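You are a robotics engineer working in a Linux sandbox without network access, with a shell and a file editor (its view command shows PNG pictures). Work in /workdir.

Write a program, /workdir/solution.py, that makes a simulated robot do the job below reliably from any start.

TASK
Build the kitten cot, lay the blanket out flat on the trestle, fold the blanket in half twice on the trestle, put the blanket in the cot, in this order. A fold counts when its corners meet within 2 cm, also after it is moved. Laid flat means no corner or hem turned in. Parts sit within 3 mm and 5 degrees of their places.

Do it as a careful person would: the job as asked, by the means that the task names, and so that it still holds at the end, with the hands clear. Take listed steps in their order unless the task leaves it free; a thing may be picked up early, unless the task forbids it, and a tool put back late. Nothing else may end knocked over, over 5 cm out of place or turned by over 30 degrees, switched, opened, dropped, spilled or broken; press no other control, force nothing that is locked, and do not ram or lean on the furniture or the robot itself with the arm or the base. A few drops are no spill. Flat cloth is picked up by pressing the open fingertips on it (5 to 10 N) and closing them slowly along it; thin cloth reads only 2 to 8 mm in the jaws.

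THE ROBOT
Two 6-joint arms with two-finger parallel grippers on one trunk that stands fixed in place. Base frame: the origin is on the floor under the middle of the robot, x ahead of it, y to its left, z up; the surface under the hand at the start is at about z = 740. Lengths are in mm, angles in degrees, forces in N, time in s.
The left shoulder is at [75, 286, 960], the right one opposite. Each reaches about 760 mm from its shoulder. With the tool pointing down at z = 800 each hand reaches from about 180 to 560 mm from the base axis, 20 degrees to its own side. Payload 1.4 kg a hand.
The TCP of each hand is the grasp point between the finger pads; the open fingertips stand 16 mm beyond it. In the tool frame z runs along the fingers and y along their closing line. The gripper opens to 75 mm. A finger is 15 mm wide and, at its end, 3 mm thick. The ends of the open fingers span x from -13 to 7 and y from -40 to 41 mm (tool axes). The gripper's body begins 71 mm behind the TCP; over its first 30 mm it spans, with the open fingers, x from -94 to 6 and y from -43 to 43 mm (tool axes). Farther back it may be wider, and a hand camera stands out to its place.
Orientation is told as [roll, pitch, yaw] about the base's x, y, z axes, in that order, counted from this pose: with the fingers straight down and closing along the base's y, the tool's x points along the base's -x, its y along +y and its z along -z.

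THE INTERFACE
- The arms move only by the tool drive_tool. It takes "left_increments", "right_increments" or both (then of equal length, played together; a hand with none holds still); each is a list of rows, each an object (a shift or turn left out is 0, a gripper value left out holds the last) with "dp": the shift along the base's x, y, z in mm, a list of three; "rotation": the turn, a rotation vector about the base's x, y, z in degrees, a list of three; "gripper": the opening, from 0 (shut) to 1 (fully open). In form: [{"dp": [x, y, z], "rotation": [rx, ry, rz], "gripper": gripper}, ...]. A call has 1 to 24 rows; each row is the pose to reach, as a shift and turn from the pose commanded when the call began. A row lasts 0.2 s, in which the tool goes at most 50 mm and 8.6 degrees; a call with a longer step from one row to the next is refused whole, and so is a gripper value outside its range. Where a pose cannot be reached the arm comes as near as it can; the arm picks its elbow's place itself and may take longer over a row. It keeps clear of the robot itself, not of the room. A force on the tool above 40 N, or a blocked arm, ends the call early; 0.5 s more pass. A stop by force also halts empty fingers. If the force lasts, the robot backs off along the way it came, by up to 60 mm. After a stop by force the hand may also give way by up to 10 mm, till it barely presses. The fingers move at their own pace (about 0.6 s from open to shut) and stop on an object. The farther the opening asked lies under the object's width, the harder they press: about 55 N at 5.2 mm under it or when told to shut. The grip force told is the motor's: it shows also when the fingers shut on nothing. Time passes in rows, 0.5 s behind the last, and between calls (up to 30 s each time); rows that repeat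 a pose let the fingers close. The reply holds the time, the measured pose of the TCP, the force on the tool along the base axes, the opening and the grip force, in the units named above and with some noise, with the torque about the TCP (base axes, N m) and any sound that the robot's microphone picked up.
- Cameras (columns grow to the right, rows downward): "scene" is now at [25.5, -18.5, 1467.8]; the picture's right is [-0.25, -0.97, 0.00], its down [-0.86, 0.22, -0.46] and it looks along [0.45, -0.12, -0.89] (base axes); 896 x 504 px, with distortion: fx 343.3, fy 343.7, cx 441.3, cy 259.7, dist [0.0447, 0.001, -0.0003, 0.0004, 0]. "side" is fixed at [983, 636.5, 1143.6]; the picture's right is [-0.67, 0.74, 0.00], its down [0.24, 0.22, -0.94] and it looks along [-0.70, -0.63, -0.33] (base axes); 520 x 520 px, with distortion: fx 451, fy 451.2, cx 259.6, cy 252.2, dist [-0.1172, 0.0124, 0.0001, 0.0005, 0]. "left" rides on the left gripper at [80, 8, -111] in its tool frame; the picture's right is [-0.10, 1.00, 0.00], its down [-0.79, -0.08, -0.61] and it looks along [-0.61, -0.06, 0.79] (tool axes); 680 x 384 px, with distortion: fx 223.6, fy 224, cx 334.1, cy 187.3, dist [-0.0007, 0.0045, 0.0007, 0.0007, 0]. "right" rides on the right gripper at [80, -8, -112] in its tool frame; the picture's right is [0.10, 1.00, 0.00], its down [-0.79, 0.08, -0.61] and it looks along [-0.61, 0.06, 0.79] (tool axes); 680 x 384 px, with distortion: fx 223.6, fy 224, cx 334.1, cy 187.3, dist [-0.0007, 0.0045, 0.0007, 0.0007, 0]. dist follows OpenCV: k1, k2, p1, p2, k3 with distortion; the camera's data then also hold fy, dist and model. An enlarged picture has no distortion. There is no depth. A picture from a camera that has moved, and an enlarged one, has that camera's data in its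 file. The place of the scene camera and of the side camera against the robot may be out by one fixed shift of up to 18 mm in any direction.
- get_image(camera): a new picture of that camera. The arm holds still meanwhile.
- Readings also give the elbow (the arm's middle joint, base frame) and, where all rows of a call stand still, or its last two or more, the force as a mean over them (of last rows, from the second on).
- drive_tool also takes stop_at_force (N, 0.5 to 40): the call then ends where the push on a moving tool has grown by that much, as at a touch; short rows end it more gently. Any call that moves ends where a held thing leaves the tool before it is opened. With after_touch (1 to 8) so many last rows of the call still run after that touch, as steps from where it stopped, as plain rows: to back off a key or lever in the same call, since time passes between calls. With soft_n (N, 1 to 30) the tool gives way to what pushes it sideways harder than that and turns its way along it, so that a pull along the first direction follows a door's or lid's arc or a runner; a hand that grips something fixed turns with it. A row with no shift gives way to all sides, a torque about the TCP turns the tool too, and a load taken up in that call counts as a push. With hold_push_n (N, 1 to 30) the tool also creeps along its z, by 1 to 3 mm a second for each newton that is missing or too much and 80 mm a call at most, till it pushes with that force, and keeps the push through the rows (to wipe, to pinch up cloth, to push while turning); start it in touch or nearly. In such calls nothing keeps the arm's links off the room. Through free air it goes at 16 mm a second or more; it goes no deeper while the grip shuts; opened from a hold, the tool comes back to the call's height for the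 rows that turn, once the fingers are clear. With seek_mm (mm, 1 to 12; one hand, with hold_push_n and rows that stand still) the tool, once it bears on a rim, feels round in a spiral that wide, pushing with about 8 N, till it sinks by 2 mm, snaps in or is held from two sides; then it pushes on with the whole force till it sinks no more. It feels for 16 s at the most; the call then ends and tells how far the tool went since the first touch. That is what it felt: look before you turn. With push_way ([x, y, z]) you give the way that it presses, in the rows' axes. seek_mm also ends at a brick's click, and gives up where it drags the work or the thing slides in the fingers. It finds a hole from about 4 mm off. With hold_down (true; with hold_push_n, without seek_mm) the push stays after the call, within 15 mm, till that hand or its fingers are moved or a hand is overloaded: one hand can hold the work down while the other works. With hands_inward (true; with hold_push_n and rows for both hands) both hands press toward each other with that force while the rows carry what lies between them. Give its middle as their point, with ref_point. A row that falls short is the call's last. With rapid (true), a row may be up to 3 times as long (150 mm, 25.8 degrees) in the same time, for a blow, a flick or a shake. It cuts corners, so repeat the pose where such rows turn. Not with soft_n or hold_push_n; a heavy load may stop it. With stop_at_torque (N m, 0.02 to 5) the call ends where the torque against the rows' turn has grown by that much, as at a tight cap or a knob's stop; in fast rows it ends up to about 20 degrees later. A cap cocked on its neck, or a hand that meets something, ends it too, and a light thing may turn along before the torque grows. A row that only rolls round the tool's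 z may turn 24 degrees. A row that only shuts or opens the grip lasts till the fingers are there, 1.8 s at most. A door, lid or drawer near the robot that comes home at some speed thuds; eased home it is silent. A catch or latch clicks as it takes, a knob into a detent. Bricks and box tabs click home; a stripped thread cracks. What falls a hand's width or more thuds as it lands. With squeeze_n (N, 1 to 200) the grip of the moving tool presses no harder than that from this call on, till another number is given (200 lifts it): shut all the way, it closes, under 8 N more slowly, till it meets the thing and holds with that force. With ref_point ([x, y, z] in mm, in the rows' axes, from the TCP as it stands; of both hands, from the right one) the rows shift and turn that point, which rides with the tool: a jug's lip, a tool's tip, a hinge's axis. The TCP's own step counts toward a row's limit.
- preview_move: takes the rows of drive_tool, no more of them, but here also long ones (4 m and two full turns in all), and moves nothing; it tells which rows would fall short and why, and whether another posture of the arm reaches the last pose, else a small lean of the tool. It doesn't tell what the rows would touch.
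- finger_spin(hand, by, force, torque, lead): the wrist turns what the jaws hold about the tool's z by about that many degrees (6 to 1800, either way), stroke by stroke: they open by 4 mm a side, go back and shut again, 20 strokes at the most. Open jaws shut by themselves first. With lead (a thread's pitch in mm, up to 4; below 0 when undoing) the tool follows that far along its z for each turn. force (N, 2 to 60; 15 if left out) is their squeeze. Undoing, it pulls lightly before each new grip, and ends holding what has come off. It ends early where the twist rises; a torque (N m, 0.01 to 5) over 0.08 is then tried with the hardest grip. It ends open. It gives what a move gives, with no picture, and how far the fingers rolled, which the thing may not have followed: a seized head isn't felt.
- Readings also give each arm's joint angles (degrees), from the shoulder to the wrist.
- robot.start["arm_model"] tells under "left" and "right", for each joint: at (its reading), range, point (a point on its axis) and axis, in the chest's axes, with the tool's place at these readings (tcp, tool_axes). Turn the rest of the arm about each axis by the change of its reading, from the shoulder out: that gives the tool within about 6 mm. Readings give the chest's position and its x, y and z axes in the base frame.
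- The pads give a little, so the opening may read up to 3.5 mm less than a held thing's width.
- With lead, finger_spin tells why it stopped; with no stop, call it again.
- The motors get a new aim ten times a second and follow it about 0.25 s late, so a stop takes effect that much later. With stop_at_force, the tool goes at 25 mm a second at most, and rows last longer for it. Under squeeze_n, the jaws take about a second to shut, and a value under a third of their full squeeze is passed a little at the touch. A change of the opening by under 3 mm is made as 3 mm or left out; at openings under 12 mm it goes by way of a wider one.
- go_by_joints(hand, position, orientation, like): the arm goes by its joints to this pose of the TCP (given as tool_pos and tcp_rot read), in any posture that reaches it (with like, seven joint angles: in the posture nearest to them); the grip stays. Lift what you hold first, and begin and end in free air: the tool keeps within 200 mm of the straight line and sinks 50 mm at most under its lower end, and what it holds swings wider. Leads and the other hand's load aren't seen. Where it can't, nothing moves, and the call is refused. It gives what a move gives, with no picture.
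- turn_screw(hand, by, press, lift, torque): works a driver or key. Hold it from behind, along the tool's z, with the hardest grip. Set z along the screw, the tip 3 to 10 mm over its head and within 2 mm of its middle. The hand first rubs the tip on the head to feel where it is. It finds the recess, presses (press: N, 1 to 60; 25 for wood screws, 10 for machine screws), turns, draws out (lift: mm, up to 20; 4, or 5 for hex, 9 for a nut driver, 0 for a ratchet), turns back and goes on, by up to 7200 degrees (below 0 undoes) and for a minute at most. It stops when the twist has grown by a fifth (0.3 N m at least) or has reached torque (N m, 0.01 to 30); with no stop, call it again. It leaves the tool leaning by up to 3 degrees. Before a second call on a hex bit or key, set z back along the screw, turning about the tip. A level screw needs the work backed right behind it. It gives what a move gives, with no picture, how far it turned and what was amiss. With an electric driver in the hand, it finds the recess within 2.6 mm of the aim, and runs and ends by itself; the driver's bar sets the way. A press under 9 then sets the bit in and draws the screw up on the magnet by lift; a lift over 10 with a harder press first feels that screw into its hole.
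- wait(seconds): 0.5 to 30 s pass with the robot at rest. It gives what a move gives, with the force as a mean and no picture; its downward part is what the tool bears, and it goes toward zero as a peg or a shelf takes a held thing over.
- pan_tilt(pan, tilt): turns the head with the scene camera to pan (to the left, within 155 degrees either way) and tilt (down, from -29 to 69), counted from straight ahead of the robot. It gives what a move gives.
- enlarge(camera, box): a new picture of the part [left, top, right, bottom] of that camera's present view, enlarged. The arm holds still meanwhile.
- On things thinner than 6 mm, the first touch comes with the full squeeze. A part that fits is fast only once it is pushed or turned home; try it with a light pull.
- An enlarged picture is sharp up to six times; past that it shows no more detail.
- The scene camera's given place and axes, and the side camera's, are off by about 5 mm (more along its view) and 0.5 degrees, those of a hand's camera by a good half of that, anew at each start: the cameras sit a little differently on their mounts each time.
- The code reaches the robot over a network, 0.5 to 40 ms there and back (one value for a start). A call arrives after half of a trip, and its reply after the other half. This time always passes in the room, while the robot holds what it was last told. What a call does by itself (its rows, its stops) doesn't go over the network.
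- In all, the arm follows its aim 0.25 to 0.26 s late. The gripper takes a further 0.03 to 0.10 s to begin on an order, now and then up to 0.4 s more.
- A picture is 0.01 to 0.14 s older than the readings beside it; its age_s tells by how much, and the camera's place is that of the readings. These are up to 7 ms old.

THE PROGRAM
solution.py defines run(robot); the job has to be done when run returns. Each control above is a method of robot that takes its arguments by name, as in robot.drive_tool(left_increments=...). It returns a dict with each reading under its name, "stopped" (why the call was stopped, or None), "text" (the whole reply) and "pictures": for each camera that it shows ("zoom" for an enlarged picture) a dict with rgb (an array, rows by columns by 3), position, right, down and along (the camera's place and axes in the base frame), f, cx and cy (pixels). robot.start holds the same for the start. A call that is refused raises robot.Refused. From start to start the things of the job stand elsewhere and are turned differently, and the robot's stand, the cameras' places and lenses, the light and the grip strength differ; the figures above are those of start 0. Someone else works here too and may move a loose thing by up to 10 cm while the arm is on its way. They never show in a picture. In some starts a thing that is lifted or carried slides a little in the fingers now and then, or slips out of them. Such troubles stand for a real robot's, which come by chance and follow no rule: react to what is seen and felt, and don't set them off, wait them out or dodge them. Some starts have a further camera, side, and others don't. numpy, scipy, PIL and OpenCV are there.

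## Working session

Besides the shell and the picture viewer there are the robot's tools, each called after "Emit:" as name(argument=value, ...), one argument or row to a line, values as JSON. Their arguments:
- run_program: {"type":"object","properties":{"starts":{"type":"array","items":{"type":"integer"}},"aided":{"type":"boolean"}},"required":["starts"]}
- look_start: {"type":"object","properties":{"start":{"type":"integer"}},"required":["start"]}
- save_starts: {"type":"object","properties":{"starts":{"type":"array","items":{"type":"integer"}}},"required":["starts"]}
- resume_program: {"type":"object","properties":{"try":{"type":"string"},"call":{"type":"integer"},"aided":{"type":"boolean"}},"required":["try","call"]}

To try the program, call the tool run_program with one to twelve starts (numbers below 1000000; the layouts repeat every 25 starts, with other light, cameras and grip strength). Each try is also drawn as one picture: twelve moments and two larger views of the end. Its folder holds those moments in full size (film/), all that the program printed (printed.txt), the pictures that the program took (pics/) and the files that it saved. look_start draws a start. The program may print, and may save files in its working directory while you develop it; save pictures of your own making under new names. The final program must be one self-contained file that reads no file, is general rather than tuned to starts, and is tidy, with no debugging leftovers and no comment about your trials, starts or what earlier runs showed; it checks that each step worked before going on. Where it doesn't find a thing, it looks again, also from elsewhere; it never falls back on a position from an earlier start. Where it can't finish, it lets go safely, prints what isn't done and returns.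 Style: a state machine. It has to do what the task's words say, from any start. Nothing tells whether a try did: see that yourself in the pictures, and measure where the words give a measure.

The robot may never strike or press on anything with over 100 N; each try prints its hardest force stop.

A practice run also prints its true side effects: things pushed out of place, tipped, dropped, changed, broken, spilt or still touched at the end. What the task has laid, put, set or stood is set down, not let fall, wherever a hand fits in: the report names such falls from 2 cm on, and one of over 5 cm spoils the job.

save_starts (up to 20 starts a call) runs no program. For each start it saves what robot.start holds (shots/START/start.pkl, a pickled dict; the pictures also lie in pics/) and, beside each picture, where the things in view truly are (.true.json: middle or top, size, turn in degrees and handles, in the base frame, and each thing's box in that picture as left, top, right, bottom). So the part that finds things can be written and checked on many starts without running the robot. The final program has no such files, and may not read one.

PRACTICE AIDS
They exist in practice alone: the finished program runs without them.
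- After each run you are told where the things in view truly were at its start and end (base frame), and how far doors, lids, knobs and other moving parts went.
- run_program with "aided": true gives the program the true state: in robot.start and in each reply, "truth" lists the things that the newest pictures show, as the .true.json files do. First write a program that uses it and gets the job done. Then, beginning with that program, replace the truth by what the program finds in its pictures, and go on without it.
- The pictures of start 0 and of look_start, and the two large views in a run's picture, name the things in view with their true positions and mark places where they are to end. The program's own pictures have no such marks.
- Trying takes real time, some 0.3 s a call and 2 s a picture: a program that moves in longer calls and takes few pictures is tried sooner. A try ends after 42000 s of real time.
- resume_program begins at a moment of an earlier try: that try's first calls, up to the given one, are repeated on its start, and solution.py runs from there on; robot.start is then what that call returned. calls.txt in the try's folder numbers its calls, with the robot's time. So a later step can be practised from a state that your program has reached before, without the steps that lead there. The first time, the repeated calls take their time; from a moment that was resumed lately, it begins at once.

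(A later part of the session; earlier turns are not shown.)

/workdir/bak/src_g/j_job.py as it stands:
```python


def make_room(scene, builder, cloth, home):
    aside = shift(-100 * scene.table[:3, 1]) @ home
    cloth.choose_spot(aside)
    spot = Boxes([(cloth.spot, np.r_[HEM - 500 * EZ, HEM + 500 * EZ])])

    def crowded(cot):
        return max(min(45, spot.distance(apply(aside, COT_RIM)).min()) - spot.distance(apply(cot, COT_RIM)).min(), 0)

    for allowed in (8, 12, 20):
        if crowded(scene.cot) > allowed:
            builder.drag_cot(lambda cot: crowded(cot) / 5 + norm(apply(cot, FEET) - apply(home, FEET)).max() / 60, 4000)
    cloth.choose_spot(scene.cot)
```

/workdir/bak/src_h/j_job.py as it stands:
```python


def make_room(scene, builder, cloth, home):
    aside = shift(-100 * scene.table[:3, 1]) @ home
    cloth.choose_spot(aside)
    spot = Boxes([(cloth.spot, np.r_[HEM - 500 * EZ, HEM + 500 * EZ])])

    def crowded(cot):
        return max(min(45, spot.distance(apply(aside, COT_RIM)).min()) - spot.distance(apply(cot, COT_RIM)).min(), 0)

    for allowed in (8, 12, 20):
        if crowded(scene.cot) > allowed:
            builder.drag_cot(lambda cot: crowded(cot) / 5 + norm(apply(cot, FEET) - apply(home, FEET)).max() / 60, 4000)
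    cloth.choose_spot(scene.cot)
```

```bash
cd /workdir; wc -l src/*.py; cat src/h_cloth.py
```

```text
   204 src/a_base.py
   220 src/b_shapes.py
    81 src/c_room.py
   248 src/d_rig.py
   405 src/e_survey.py
   111 src/f_reach.py
   405 src/g_build.py
   317 src/h_cloth.py
   150 src/i_fold.py
   159 src/j_job.py
  2300 total


# ---------------------------------------------------------------- handling the blanket

LONG, SHORT = 520.0, 380.0
DIAGONAL = np.hypot(LONG, SHORT)
HEM = np.r_[block((-SHORT / 2, SHORT / 2), np.linspace(-LONG / 2, LONG / 2, 19), [0]),
            block(np.linspace(-SHORT / 2, SHORT / 2, 14), (-LONG / 2, -LONG / 3, LONG / 3, LONG / 2), [0])]
P = dict(depth=44, clear=16, press=8, follow=0.5, wipe=0, tension=12, nod=5)


def trailing(length, laid, friction=0.3):
    """How far beyond a cloth's free end, and how high, it is held so that a part of it lies taut."""
    pull, hanging = friction * laid + 1e-3, length - laid
    return laid + pull * np.arcsinh(hanging / pull), np.hypot(hanging, pull) - pull


class Nip:
    """Where the fingers are to meet on the cloth, and from how far before and beyond that point along a heading."""

    def __init__(self, point, closing, before, beyond=0.0, care=(1, 0.7, 4), nod=0.0, level=TABLE_Z):
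        self.point, self.closing, self.care, self.nod = at_height(point, level), closing, care, nod
        self.opening, self.back = before + beyond, (before - beyond) / 2

    def facing(self, way):
        """Counts the closing line from that end which is nearer to a heading, so that the cloth isn't twisted."""
        if abs(wrap(self.closing - way)) > 90:
            self.closing, self.back, self.nod = self.closing + 180, -self.back, -self.nod
        return self


def corner_nip(point, inward, layers=1):
    depth, nod = {1: (44, 0), 2: (48, 5)}[layers]
    return Nip(point + depth * toward(inward), inward, (depth + 14) / np.cos(np.radians(nod)), nod=nod)


def approaches(nips, later):
    return {hand: [Station(nip.point + 85 * EZ, nip.closing, nip.nod, (0.4, 0.2, 0.4), FREE, nip.opening, 6, nip.back),
                   Station(nip.point + (2 + nip.nod / 3 * np.sign(nip.nod)) * EZ, nip.closing, nip.nod, nip.care, pinching(nip.nod),
                           nip.opening, 2, nip.back, 0)] + (later[hand] if later else []) for hand, nip in nips.items()}


class Cloth:
    """Pinches, carries and lays the blanket."""

    def __init__(self, rig, scene):
        self.rig, self.scene = rig, scene
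        self.flips, self.spot, self.run_up = {}, None, 0.0

    def at(self, away, left, up=0.0):
        return apply(self.spot, (away, left, up))

    def local(self, points):
        return apply(inverse(self.spot), points)

    def way(self, degrees=0.0):
        return heading(self.spot[:3, 0]) + degrees

    def choose_spot(self, cot):
        """Picks the place for the flat blanket: clear of the edges and of the things, in sight and near."""
        scene, eye = self.scene, self.rig.view.eye
        spots = scene.table @ np.concatenate([frame(turn(EZ, yaw), block(np.arange(-190, -60, 6), np.arange(-130, 150, 8), [0]))
                                              for yaw in range(-12, 13, 3)])
        points = apply(spots, HEM)
        edges = (scene.table_size / 2 + 5 - np.abs(apply(inverse(scene.table), points)[..., :2])).min(-1)
        over_beam = eye + (points - eye) * (eye[2] - 899) / (eye[2] - TABLE_Z)
        room = np.minimum.reduce([edges, scene.room(points, cot), BODY.distance(over_beam - 30 * EZ) + 5]).min(1)
        scores = np.minimum(room, 22 + room / 4) - 0.15 * norm(spots[:, :2, 3] - (250, 0))
        self.spot = spots[np.argmax(scores)]
        self.run_up = max(far for far in range(0, 51, 5)
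                          if not far or scene.room(apply(self.spot, HEM[HEM[:, 0] > 150] + far * EX), cot).min() > 3)
        trace("spot", self.spot[:3, 3], self.way(), room[np.argmax(scores)], self.run_up)

    def look(self):
        region = apply(self.spot, HEM * (1.1, 1.1, 1))
        self.scene.expect_blanket(region)
        self.scene.step_aside([hand for hand in HANDS if hand not in self.flips], region)
        outline = self.scene.find_blanket()
        trace("blanket", outline.area / LONG / SHORT, outline=outline)
        return outline

    def plan(self, stations, flips=None):
        cost, paths, flips = plan_paths(self.rig, stations, self.scene.boxes("table", "blanket"), flips,
                                        any(hand not in stations for hand in self.flips))
        if not np.isfinite(cost):
            raise Trouble("the blanket is out of reach")
        for hand in paths:
            if OTHER[hand] not in {**paths, **self.flips}:
                self.scene.make_way(hand, paths[hand])
        return paths, flips

    def effort(self, nips, later=None):
        return plan_paths(self.rig, approaches(nips, later), self.scene.boxes("table", "blanket"), None,
                          any(hand not in nips for hand in self.flips))[0]

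    def take(self, nips, later):
        for _ in range(2):
            if self.pinch({hand: nip for hand, nip in nips.items() if hand not in self.flips}, None if self.flips else later):
                return
        raise Trouble("the fingers got no hold of the blanket")

    def pinch(self, nips, later=None):
        """Presses the open fingertips on the cloth, closes them slowly and lifts; later are stations to go on to."""
        rig = self.rig
        paths, flips = self.plan(approaches(nips, later))
        downs = {hand: path[1] for hand, path in paths.items()}
        shut = {hand: shift(P["follow"] * (nips[hand].point - tip(pose))) @ pose for hand, pose in downs.items()}
        rig.travel({hand: path[0] for hand, path in paths.items()}, self.scene.boxes(),
                   {hand: nip.opening for hand, nip in nips.items()}, more=True)
        rig.move({hand: shift(22 * EZ) @ pose for hand, pose in downs.items()})
        rig.move(downs, bias=rig.sag(nips), more=True)
        free = {hand: rig.bias[hand] for hand in nips}
        pressing = {hand: rig.lean(hand, -P["press"] * EZ) for hand in nips}
        rig.stay(nips, bias=pressing, rows=2)
        trace("pressed", [(tip(rig.pose(h)) - tip(rig.goal[h]), rig.goal[h][:3, 2]) for h in nips])
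        with contextlib.suppress(Stopped):
            rig.move(shut, {hand: (nip.opening, 0) for hand, nip in nips.items()}, rows=9)
        with contextlib.suppress(Stopped):
            if any(rig.opening[hand] for hand in nips):
                rig.move(shut, dict.fromkeys(nips, 0), bias=pressing)
        with contextlib.suppress(Stopped):
            rig.move({hand: shift(45 * EZ) @ pose for hand, pose in shut.items()}, bias=free, pace=0.5)
        trace("pinched", list(P.values()), [(h[0], rig.gap(h), (tip(rig.pose(h)) - nips[h].point).astype(int)) for h in nips], grips=(rig, nips))
        self.flips.update({hand: flips[hand] for hand in nips if 0.8 < rig.gap(hand) < 35 and not rig.opening[hand]})
        return all(hand in self.flips for hand in nips)

    def carry(self, stations, **options):
        self.rig.move(self.plan(stations, self.flips)[0], **options)
        if not options.get("more") and any(self.rig.gap(hand) < 0.8 for hand in stations):
            raise Trouble("the blanket slipped out")

    def line(self, course, **options):
        """Stations for both hands from rows of (away, span, up)."""
        return {hand: [Station(self.at(away, SIDE[hand] * span / 2, up), self.way(), **options)
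                       for away, span, up in course] for hand in HANDS}

    def span(self):
        return norm(tip(self.rig.pose("left")) - tip(self.rig.pose("right")))

    def stretch(self):
        """Lifts the blanket and parts the hands until it is taut between them; gives their distance."""
        rig = self.rig
        self.carry(self.line([(60, max(self.span(), 350), 420)]), pace=0.6)
        while True:
            across = tip(rig.goal["left"]) - tip(rig.goal["right"])
            if norm(across) > min(self.span() + 22, DIAGONAL):
                trace("taut", norm(across), self.span())
                return self.span()
            rig.move({hand: shift(20 * SIDE[hand] * unit(across)) @ rig.goal[hand] for hand in HANDS})

    def lay(self, place, ends, hanging, run, splay=30, low=10, turned=0):
        """Lands the hanging cloth's hem at a place and draws the hands back from there, so far at most.

        ends tells how far to the left each hand is.
        """
        course = [(0, hanging + 25)] + [trailing(hanging, share * hanging) for share in (0.04, 0.2, 0.4, 0.6, 0.75)]
        course = [(back, up) for back, up in course if back < run] + [(run, low)] * int(run > hanging - 15)
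        stations = {hand: [Station(apply(place, (-back, left, up)), heading(place[:3, 0]) + turned - splay * np.sign(left) * (up < 100),
                                   15 * (up < 100), (0.3, 0.3, 0.3), opening=20, margin=12 if up > 100 else 4)
                           for back, up in course] for hand, left in ends.items()}
        paths = self.plan(stations, self.flips)[0]
        self.rig.move({hand: path[0] for hand, path in paths.items()}, pace=0.3)
        self.rig.stay(paths, bias=self.rig.sag(paths, 0.7), rows=4, more=True)
        self.rig.move({hand: path[1:] for hand, path in paths.items()}, pace=0.45)
        trace("laid", [tip(self.rig.pose(h)).astype(int) for h in HANDS], hands=["left", "right"])

    def let_go(self, outward):
        """Opens hands and strokes the cloth out with them, each toward a heading."""
        rig, stations = self.rig, {}
        flips = {hand: self.flips[hand] for hand in outward}
        for hand, way in outward.items():
            closing, point = heading(rig.goal[hand][:3, 1]) + 180 * flips[hand], tip(rig.goal[hand])
            stations[hand] = [Station(point + out * toward(way) + up * EZ, closing, care=(0.4, 0.15, 0.15), opening=30, margin=2)
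                              for out, up in ((15 + P["wipe"], 0), (15 + P["wipe"], 45), (10, 110))]
        paths = self.plan(stations, flips)[0]
        rig.move({hand: shift(10 * toward(way)) @ rig.goal[hand] for hand, way in outward.items()},
                 dict.fromkeys(outward, 30), rows=4, more=True)
        self.flips = {hand: flip for hand, flip in self.flips.items() if hand not in outward}
        rig.move(paths, pace=0.5)

    def put_down(self):
        """Lowers what the hands still hold of the blanket onto the trestle, and takes them off it."""
        rig = self.rig
        self.flips = {hand: flip for hand, flip in self.flips.items() if 0.8 < rig.gap(hand) < 20}
        with contextlib.suppress(Trouble):
            if self.flips:
                height = max(tip(rig.goal[hand])[2] for hand in self.flips) - TABLE_Z
                stations = self.line([(20, 260, max(height, 150)), (-90, 260, 40)])
                self.carry({hand: stations[hand] for hand in self.flips}, pace=0.5, more=True)
                self.let_go({hand: self.way(90 * SIDE[hand]) for hand in self.flips})
        self.flips = {}
        for hand in HANDS:
            with contextlib.suppress(Trouble):
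                rig.stay([hand], {hand: 40}, rows=3, more=True)
                rig.move({hand: shift(max(TABLE_Z + 90 - tip(rig.goal[hand])[2], 0) * EZ) @ rig.goal[hand]}, bias=unbiased([hand]))

    def nips(self, tips):
        return {hand: corner_nip(t.point, t.inward).facing(self.way()) for hand, t in tips.items()}

    def within_reach(self, choices):
        """The first of some choices of tips, by hand, that can be pinched; None if none can."""
        return next((tips for tips in choices if self.scene.room([t.point for t in tips.values()]).min() > 0
                     and self.effort(self.nips(tips)) < 25), None)

    def grab(self, tips):
        """Pinches up a tip of the outline with each hand named; after a miss it looks where that tip has got to."""
        for attempt in range(3):
            if attempt:
                seen = self.look().tips()
                tips = {hand: min(seen, key=lambda t: norm(t.point - old.point) - 40 * t.score)
                        for hand, old in tips.items() if hand not in self.flips}
            if self.pinch(self.nips(tips), None if self.flips else self.line([(100, LONG, 400)])):
                return
        raise Trouble("the fingers got no hold of the blanket")


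class Spreader:
    """Lays the blanket out flat."""

    def __init__(self, cloth):
        self.cloth, self.rig, self.scene = cloth, cloth.rig, cloth.scene
        self.trust, self.rng = {}, np.random.default_rng(0)

    def take(self, tips):
        if not tips:
            raise Trouble("no corner of the blanket is within reach")
        self.cloth.grab(tips)
        self.trust.update({hand: t.score for hand, t in tips.items()})

    def hang(self, hand, left):
        """Lifts the blanket by one hand until it hangs free, so far to the left of its place's middle."""
        cloth = self.cloth
        start = at_height((tip(self.rig.goal[hand]) + cloth.at(-50, left)) / 2, TABLE_Z + 300)
        cloth.carry({hand: [Station(point, cloth.way(), care=(0.1, 0.15, 0.15))
                            for point in (start, cloth.at(-80, left, 520), cloth.at(-80, left, 670))]}, pace=0.6)

    def trail(self, hand):
        """Hangs the blanket from one hand and draws it aside, so that its lowest corner lies in the open."""
        cloth, side = self.cloth, SIDE[hand]
        self.hang(hand, -150 * side)
        cloth.carry({hand: [Station(cloth.at(away, left * side, up), cloth.way(), care=(0.1, 0.15, 0.15))
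                            for away, left, up in ((-70, -140, 630), (0, 115, 380), (30, 290, 370))]}, pace=0.4)

    def take_anywhere(self, outline):
        """Pinches the blanket wherever it can be had, also in the cot; gives the hand that holds it."""
        cloth, scene, rim = self.cloth, self.scene, outline.points[:, :2].astype(np.float32)
        points = [point for point in self.rng.uniform(outline.points.min(0), outline.points.max(0), (300, 3))
                  if cv2.pointPolygonTest(rim, point[:2], True) > 22]
        points = np.array(points)[np.argsort(-np.minimum(scene.room(points), 45), kind="stable")]
        in_cot = outline.picture.on_level(outline.picture.pixels(points), TABLE_Z + COT_FLOOR + 3)
        points = np.r_[points[scene.room(points) > 30][:12], in_cot[scene.room(in_cot) < -55][:12]]
        for point in points:
            hand = min(HANDS, key=lambda hand: norm(point - ARM_BASE[hand]))
            nips = {hand: Nip(point, cloth.way(), 28, 28, care=(0.1, 0.7, 4), level=point[2] - 2)}
            if cloth.effort(nips) < 10 and cloth.pinch(nips):
                self.trust[hand] = 0
                return hand
        raise Trouble("the fingers got no hold of the blanket")

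    def take_by_the_tail(self, outline, anywhere):
        """Takes the blanket up with one hand, and its lowest corner with the other."""
        cloth = self.cloth
        tips = sorted(outline.tips(), key=lambda t: -norm(t.point - outline.points.mean(0)) - 200 * (t.score > 0.6)
                      - 3 * min(t.point[0] - 225, 0))
        first = not anywhere and cloth.within_reach({hand: t} for t in tips for hand in HANDS[::1 if cloth.local(t.point)[1] > 100 else -1])
        if first:
            self.take(first)
        hand = min(first) if first else self.take_anywhere(outline)
        self.trail(hand)
        tips = sorted(cloth.look().tips(), key=lambda t: -t.point @ toward(cloth.way(-100 * SIDE[hand])) - 80 * t.score)
        self.take(cloth.within_reach({OTHER[hand]: t} for t in tips[:3]))

    def long_edge(self, tips):
        """The two tips, by hand, that look most like the ends of a long edge and can be had; None if no two do."""
        pairs = [(a, b) for a, b in itertools.permutations(tips, 2) if min(a.score, b.score) > 0.25
                 and LONG - 70 < norm(a.point - b.point) < LONG + 25 and (a.point - b.point) @ self.cloth.spot[:3, 1] > 300]
        pairs.sort(key=lambda pair: -sum(t.score + self.cloth.local(t.point)[0] / 600 for t in pair))
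        return self.cloth.within_reach(dict(zip(HANDS, pair)) for pair in pairs)

    def lay_out(self):
        """Lays the blanket down from both hands; trades a hold for a free corner until they have a long edge."""
        cloth, rig = self.cloth, self.rig
        outward = {hand: cloth.way(135 * SIDE[hand]) for hand in HANDS}
        for _ in range(5):
            span = cloth.stretch()
            hanging = min(LONG * SHORT / (span + 30), LONG) - 5
            beyond = cloth.run_up if LONG - 75 < span < LONG else min(440 - cloth.spot[0, 3], cloth.run_up)
            cloth.lay(cloth.spot @ shift(SHORT / 2 + beyond, 0, 0),
                      {hand: SIDE[hand] * min(span + P["tension"], LONG + 20) / 2 for hand in HANDS},
                      hanging, min(SHORT + beyond - 15, hanging + 60))
            holds = {hand: tip(rig.pose(hand)) for hand in HANDS}
            tips = [t for t in cloth.look().tips() if (t.point - holds["left"]) @ cloth.spot[:3, 0] > 150]
            if self.long_edge(tips):
                break
            trades = sorted(itertools.product(HANDS, tips), key=lambda choice: (
                min(abs(norm(choice[1].point - holds[choice[0]]) + 30 - LONG) / 100, 1)
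                - 1.5 * min(self.trust[choice[0]] / 0.5, 1) - 3 * min(choice[1].score / 0.5, 1)))
            trade = cloth.within_reach({OTHER[kept]: corner} for kept, corner in trades[:4])
            if not trade:
                break
            hand, = trade
            trace("trade", hand, self.trust, trade[hand].point, trade[hand].score)
            cloth.let_go({hand: outward[hand]})
            self.trust[OTHER[hand]] *= 0.5
            self.take(trade)
        else:
            raise Trouble("no long edge of the blanket was found")
        cloth.let_go(outward)

    def spread(self, outline, afresh):
        """One round of laying the blanket out; afresh, it makes no use of how the blanket lies."""
        edge = not afresh and self.long_edge(outline.tips())
        if edge:
            self.take(edge)
        else:
            self.take_by_the_tail(outline, afresh)
        self.lay_out()
```

```bash
cd /workdir; cat src/i_fold.py; cat src/j_job.py
```

```text
# ---------------------------------------------------------------- folding

Q = dict(lead=13, grip=21, inset=18, splay=45, nod=30, nod4=16, wall=85, side=38, low=26, edge=1, aside=28, out=5, held=50, last=15, sway=1, open=-15, wide=70, press=5, drag=20)


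def rectangle(outline, way):
    """Where the four sides of an outline meet, counter-clockwise from the near right as seen along a heading."""
    points, lines = outline.points[:, :2], []
    box = cv2.boxPoints(cv2.minAreaRect(points.astype(np.float32))).astype(float)
    box = np.array([box[np.argmax(unit(box - box.mean(0)) @ toward(way + angle)[:2])] for angle in (-135, -45, 45, 135)])
    for start, end in zip(box, np.roll(box, -1, 0)):
        along = unit(end - start)
        run, inset = (points - start) @ along, (points - start) @ (-along[1], along[0])
        side = points[(inset < inset[np.abs(run - norm(end - start) / 2) < 30].min() + 25) & (run > 30) & (run < norm(end - start) - 30)]
        x, y, *point = cv2.fitLine(side.astype(np.float32), cv2.DIST_HUBER, 0, 0.01, 0.01).ravel()
        lines.append((-y, x, np.dot((-y, x), point)))
    return np.array([at_height(np.linalg.solve([a[:2], b[:2]], [a[2], b[2]]), TABLE_Z) for a, b in zip(np.roll(lines, 1, 0), lines)])


def misfit(outline, way, size):
    """By how many mm an outline's sides miss a size, and by how many it strays from straight sides and sharp corners."""
    if abs(outline.area / np.prod(size) - 1) > 0.2:
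        return np.inf, np.inf
    corners = rectangle(outline, way)
    sides = np.roll(corners, -1, 0) - corners
    dents = np.abs(np.cross(unit(sides), outline.points[:, None] - corners)[..., 2]).min(1)
    gaps = norm((outline.points[:, None] - corners)[..., :2]).min(0)
    trace("misfit", norm(sides), dents.max(), gaps)
    return np.abs(norm(sides) - np.tile(size, 2)).max(), max(dents.max(), gaps.max())


class Fold:
    """The way of the hands that bring one edge of the lying blanket over onto the opposite one.

    corners run counter-clockwise from the right end of the edge that is lifted, as seen along the fold;
    sides tells for each hand whether it takes the left end (1) or the right one (-1).
    """

    def __init__(self, corners, sides, layers, drag):
        self.sides, self.layers = sides, layers
        start, end = corners[[0, 3]].mean(0), corners[[1, 2]].mean(0)
        self.way, self.length = heading(end - start), norm(end - start)
        self.ends = {hand: corners[(3 + side) // 2] - drag * toward(self.way) for hand, side in sides.items()}
        self.nips = {hand: corner_nip(corners[(3 + 3 * side) // 2], self.way - 45 * side, layers).facing(self.way)
                     for hand, side in sides.items()}
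        lying, free, half = self.length / 2 + 25, self.length - Q["grip"], norm(corners[3] - corners[0]) / 2 - 17
        line = self.length - drag - lying
        high = np.interp(lying, *trailing(free, np.linspace(0, free - 1, 50)))
        course = [(12 + line / 4, 0.4 * high), (0.6 * line, 0.75 * high), (line, high), (line + 10, free - lying + 35)]
        self.lift = {hand: [self.station(start, (run, side * half, up), side, 0, give=30) for run, up in course]
                     for hand, side in sides.items()}
        for row in self.lift.values():
            row[-1].shown = np.array(list(self.ends.values()))

    def station(self, origin, offset, side, share, **options):
        """The fingers turn from the hanging cloth to the lying one as the share of it that lies grows."""
        return Station(origin + turn(EZ, self.way) @ offset, self.way + Q["splay"] * side * share, -Q["nod"] * share,
                       np.array([0.4, 0.15, 0.25]) + 0.5 * (share == 1), sway=-25 * side * (1 - share), **options)

    def descent(self):
        free = self.length / 2 - Q["grip"]
        course = [(*trailing(free, share * free, 0.25), share) for share in (0, 0.15, 0.4, 0.65)] + [(free, 11, 1)]
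        return {hand: [self.station(self.ends[hand], (run - self.length / 2, -side * Q["inset"], up + 6 * self.layers), side, share,
                                    opening=20, margin=4, give=0) for run, up, share in course] for hand, side in self.sides.items()}

    def course(self):
        return {hand: self.lift[hand][2:] + row[2::2] for hand, row in self.descent().items()}


class Folder:
    """Folds the flat blanket twice and lays it in the cot."""

    def __init__(self, cloth):
        self.cloth, self.rig, self.scene = cloth, cloth.rig, cloth.scene

    def fold(self, folds, lead):
        """Makes the easiest of some folds; lead tells how far the corners are to land from those that are seen."""
        cloth, rig = self.cloth, self.rig
        fold = min(folds, key=lambda fold: cloth.effort(fold.nips, fold.course())) if folds[1:] else folds[0]
        trace("fold", fold.sides, fold.ends)
        cloth.take(fold.nips, fold.course())
        cloth.carry(fold.lift, pace=0.4)
        tips = [t for t in cloth.look().tips() if t.score > 0.02]
        moves = {}
        for hand, side in fold.sides.items():
            seen = [at_height(t.point - fold.ends[hand], 0) for t in tips if abs(wrap(t.inward - fold.way + 135 * side)) < 25]
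            if seen and min(map(norm, seen)) < 70:
                moves[hand] = min(seen, key=norm)
        trace("moves", moves)
        if not moves:
            raise Trouble("the corners that are to be met are not in sight")
        for hand in HANDS:
            fold.ends[hand] += moves[hand if hand in moves else OTHER[hand]] + turn(EZ, fold.way) @ lead
        paths = cloth.plan(fold.descent(), cloth.flips)[0]
        for part in (slice(0, 1), slice(1, 3), slice(3, 5)):
            rig.move({hand: path[part] for hand, path in paths.items()}, pace=0.35, bias=rig.sag(HANDS, 0.6))
            trace("stage", stage=(cloth, fold))
        rig.settle(HANDS, 4, 1)
        trace("stage", stage=(cloth, fold))
        cloth.let_go({hand: fold.way + 45 * side for hand, side in fold.sides.items()})

    def fold_once(self, corners):
        """Folds the near half onto the far one, which it first draws as near as it may lie."""
        crease, back = (corners[[0, 3]] + corners[[1, 2]]) / 2, unit(corners[0] - corners[1])
        drag = max(drag for drag in range(0, 221, 5) if not drag or (self.scene.on_table(crease + drag * back, 35).all()
                                                                     and (crease + drag * back)[:, 0].min() > 255))
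        self.fold([Fold(corners, {"left": 1, "right": -1}, 1, drag)], (0, -Q["lead"], 0))

    def fold_twice(self, corners):
        drag = np.clip(-90 - corners[1, 1], 30, LONG / 2 - 15)
        self.fold([Fold(np.roll(corners, 1, 0), {"left": side, "right": -side}, 2, drag) for side in (1, -1)], (0, 0, 0))

    def tuck_in(self, corners, hand="right"):
        """Carries the folded blanket by its four corners, and lays it along the cot's diagonal."""
        cloth, rig, cot = self.cloth, self.rig, self.scene.cot
        stack, way = corners[1], heading(corners[3] - corners[1])
        along, across = unit(corners[[0, 2]] - stack)
        nip = Nip(stack + Q["aside"] * along + (36 - Q["out"]) * across, heading(across), 37, 37, (3, 1.5, 4), nod=Q["nod4"])
        slant, closing = np.degrees(np.arctan2(SHORT, LONG)), heading(cot[:3, 1])
        end = apply(cot, (136 - Q["side"] - Q["aside"], -167 + Q["wall"], COT_FLOOR))
        hanging = DIAGONAL / 2 - 35
        lift = [Station(nip.point + run * toward(way) + up * EZ, way - slant * (up < 200), sway=-Q["sway"] * slant * min(up / 200, 1))
                for run, up in ((30, 150), (170, hanging + 40), (170, hanging + 130))]
        course = [(40, hanging + 105), (0, hanging + 25)] + [trailing(hanging, share * hanging) for share in (0.04, 0.2, 0.4, 0.6, 0.75)]
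        lay = [Station(end + (hanging + Q["drag"] - run) * toward(closing + slant) + up * EZ, closing + slant * np.clip(up / 100 - 0.3, 0, 1),
                       Q["last"] * (up < 150), (0.5, 0.3, 0.3), opening=20, margin=4, sway=-Q["sway"] * slant * np.clip(up / 100 - 0.3, 0, 1))
               for run, up in course + [(hanging + Q["drag"], Q["low"])]]
        cloth.take({hand: nip}, {hand: lift[1:] + lay[1::3]})
        cloth.carry({hand: lift + lay[:2]}, pace=0.4)
        rig.stay([hand], bias=rig.sag([hand], 0.7), rows=4)
        trace("lift", img=film(cloth))
        cloth.carry({hand: lay[2:]}, pace=0.4)
        self.unpinch(hand, end, closing)

    def unpinch(self, hand, point, closing):
        """Presses the held layers down at a point and lets their ends unroll while the inner finger keeps them there."""
        cloth, rig = self.cloth, self.rig
        path = cloth.plan({hand: [Station(point + up * EZ, closing, nod, (1, 1, 2), pinching(nod), opening, 1, opening / 2, 0)
                                  for up, nod, opening in ((8, Q["last"], 10), (8, Q["open"], Q["wide"]), (70, Q["open"], Q["wide"]), (130, 0, 60))]},
                          cloth.flips)[0][hand]
        free = rig.sag([hand])
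        rig.move({hand: path[0]}, bias=free, more=True)
        rig.stay([hand], bias={hand: rig.lean(hand, -Q["press"] * EZ)}, rows=2)
        trace("laid", tip(rig.pose(hand)), tip(rig.goal[hand]), hands=["right"])
        cloth.flips = {}
        rig.move({hand: path[1]}, {hand: (10, Q["wide"])}, rows=8)
        trace("laid", tip(rig.pose(hand)), tip(rig.goal[hand]), hands=["right"])
        rig.move({hand: path[2:]}, bias=free, pace=0.4)


# ---------------------------------------------------------------- the job

class State(enum.Enum):
    """The steps of the job in their order, each with the number of times that it may be begun."""

    SURVEY = "find the things", 3
    FETCH_BOARD = "take the boards from the rack", 10
    PASS_BOARD = "pass the boards from hand to hand", 16
    INSERT_BOARD = "slide the boards into the cot's posts", 10
    CHECK_BOARD = "check that the boards are seated", 10
    MAKE_ROOM = "make room for the blanket", 4
    SPREAD = "lay the blanket out flat", 14
    FOLD_ONCE = "fold the blanket in half", 6
    FOLD_TWICE = "fold the blanket in half again", 6
    TUCK_IN = "put the blanket in the cot", 4
    WITHDRAW = "take the hands clear", 3
    DONE = "", 0

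    def __init__(self, task, attempts):
        self.task, self.attempts = task, attempts


class Job:
    """The state machine: each state has a method that does its step, checks it and names the next state."""

    def __init__(self, robot):
        self.rig = Rig(robot)
        self.scene = Scene(self.rig)
        self.builder, self.cloth = Builder(self.rig, self.scene), Cloth(self.rig, self.scene)
        self.spreader, self.folder = Spreader(self.cloth), Folder(self.cloth)
        self.begun, self.setbacks, self.home, self.outline = dict.fromkeys(State, 0), 0, None, None

    def run(self, state=State.SURVEY):
        while self.begun[state] < state.attempts:
            self.begun[state] += 1
            trace("STATE", state.name, job=(self, state))
            try:
                state, self.setbacks = getattr(self, state.name.lower())(), 0
            except Exception as trouble:
                print("Could not %s: %s." % (state.task, trouble))
                trace("", why(trouble), quiet=True)
                state, self.setbacks = self.recover(state), self.setbacks + 1
        if state is not State.DONE:
            self.give_up(state)

    def recover(self, state):
        """Gets the hands into a safe state after a setback, and names the state to go on from."""
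        if state in (State.FETCH_BOARD, State.PASS_BOARD, State.INSERT_BOARD, State.MAKE_ROOM):
            self.builder.back_off()
            if state is not State.MAKE_ROOM:
                return State.PASS_BOARD if self.builder.holder else State.CHECK_BOARD if self.builder.placed else State.FETCH_BOARD
        elif state in (State.SPREAD, State.FOLD_ONCE, State.FOLD_TWICE, State.TUCK_IN):
            self.cloth.put_down()
            self.outline = None
        return state

    def give_up(self, state):
            if self.builder.holder:
                self.builder.put_back(self.board())
            self.scene.rest(which=2)
        steps = list(State)
        print("Not done: %s." % "; ".join(step.task for step in steps[steps.index(state):-1]))

    def board(self):
        return next(name for name in BOARDS if name not in self.scene.seated)

    def survey(self):
        self.scene.survey()
        self.home = self.scene.cot
        return State.FETCH_BOARD

    def fetch_board(self):
        scene, name = self.scene, self.board()
        if self.setbacks:
            scene.rest(which=2)
            scene.find_cot()
            self.rig.look()
            scene.seek_rack([other for other in BOARDS if other not in scene.seated])
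        self.builder.bring_within_reach(name)
        self.builder.fetch(name)
        return State.PASS_BOARD

    def pass_board(self):
        if self.builder.can_insert(self.board()):
            return State.INSERT_BOARD
        self.builder.pass_on(self.board())
        return State.PASS_BOARD

    def insert_board(self):
        self.builder.insert(self.board())
        return State.CHECK_BOARD

    def check_board(self):
        self.builder.check_seat(self.board())
        return State.FETCH_BOARD if len(self.scene.seated) < len(BOARDS) else State.MAKE_ROOM

    def make_room(self):
        """Slides the cot aside as far as the flat blanket needs it."""
        scene, cloth = self.scene, self.cloth
        aside = shift(-100 * scene.table[:3, 1]) @ self.home
        scene.find_cot()
        cloth.choose_spot(aside)
        spot = Boxes([(cloth.spot, np.r_[HEM - 500 * EZ, HEM + 500 * EZ])])

        def crowded(cot):
            return max(min(45, spot.distance(apply(aside, COT_RIM)).min()) - spot.distance(apply(cot, COT_RIM)).min(), 0)

        for allowed in (8, 12, 20):
            if crowded(scene.cot) > allowed and self.setbacks < 2:
                self.builder.drag_cot(lambda cot: crowded(cot) / 5 + norm(apply(cot, FEET) - apply(self.home, FEET)).max() / 60, 4000)
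        cloth.choose_spot(scene.cot)
        return State.SPREAD

    def lies(self, size, slack, raggedness):
        """Whether the blanket lies as a rectangle of a size."""
        self.outline = self.outline or self.cloth.look()
        return np.less(misfit(self.outline, self.cloth.way(), size), (slack, raggedness)).all()

    def corners(self):
        """The corners of the blanket, which is about to be moved."""
        outline, self.outline = self.outline, None
        return rectangle(outline, self.cloth.way())

    def spread(self):
        if self.lies((392, 515), 14, 10 + self.begun[State.SPREAD] / 4):
            return State.FOLD_ONCE
        outline, self.outline = self.outline, None
        self.spreader.spread(outline, self.setbacks > 1)
        return State.SPREAD

    def fold_once(self):
        if not self.lies((392, 515), 14, 15):
            return State.SPREAD
        self.folder.fold_once(self.corners())
        return State.FOLD_TWICE

    def fold_twice(self):
        if not self.lies((200, 525), 30, 30):
            return State.SPREAD
        self.folder.fold_twice(self.corners())
        return State.TUCK_IN

    def tuck_in(self):
        if not self.lies((205, 265), 40, 35):
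            return State.SPREAD
        self.folder.tuck_in(self.corners())
        return State.WITHDRAW

    def withdraw(self):
        self.scene.rest(which=2)
        return State.DONE


def run(robot):
    Job(robot).run()
```

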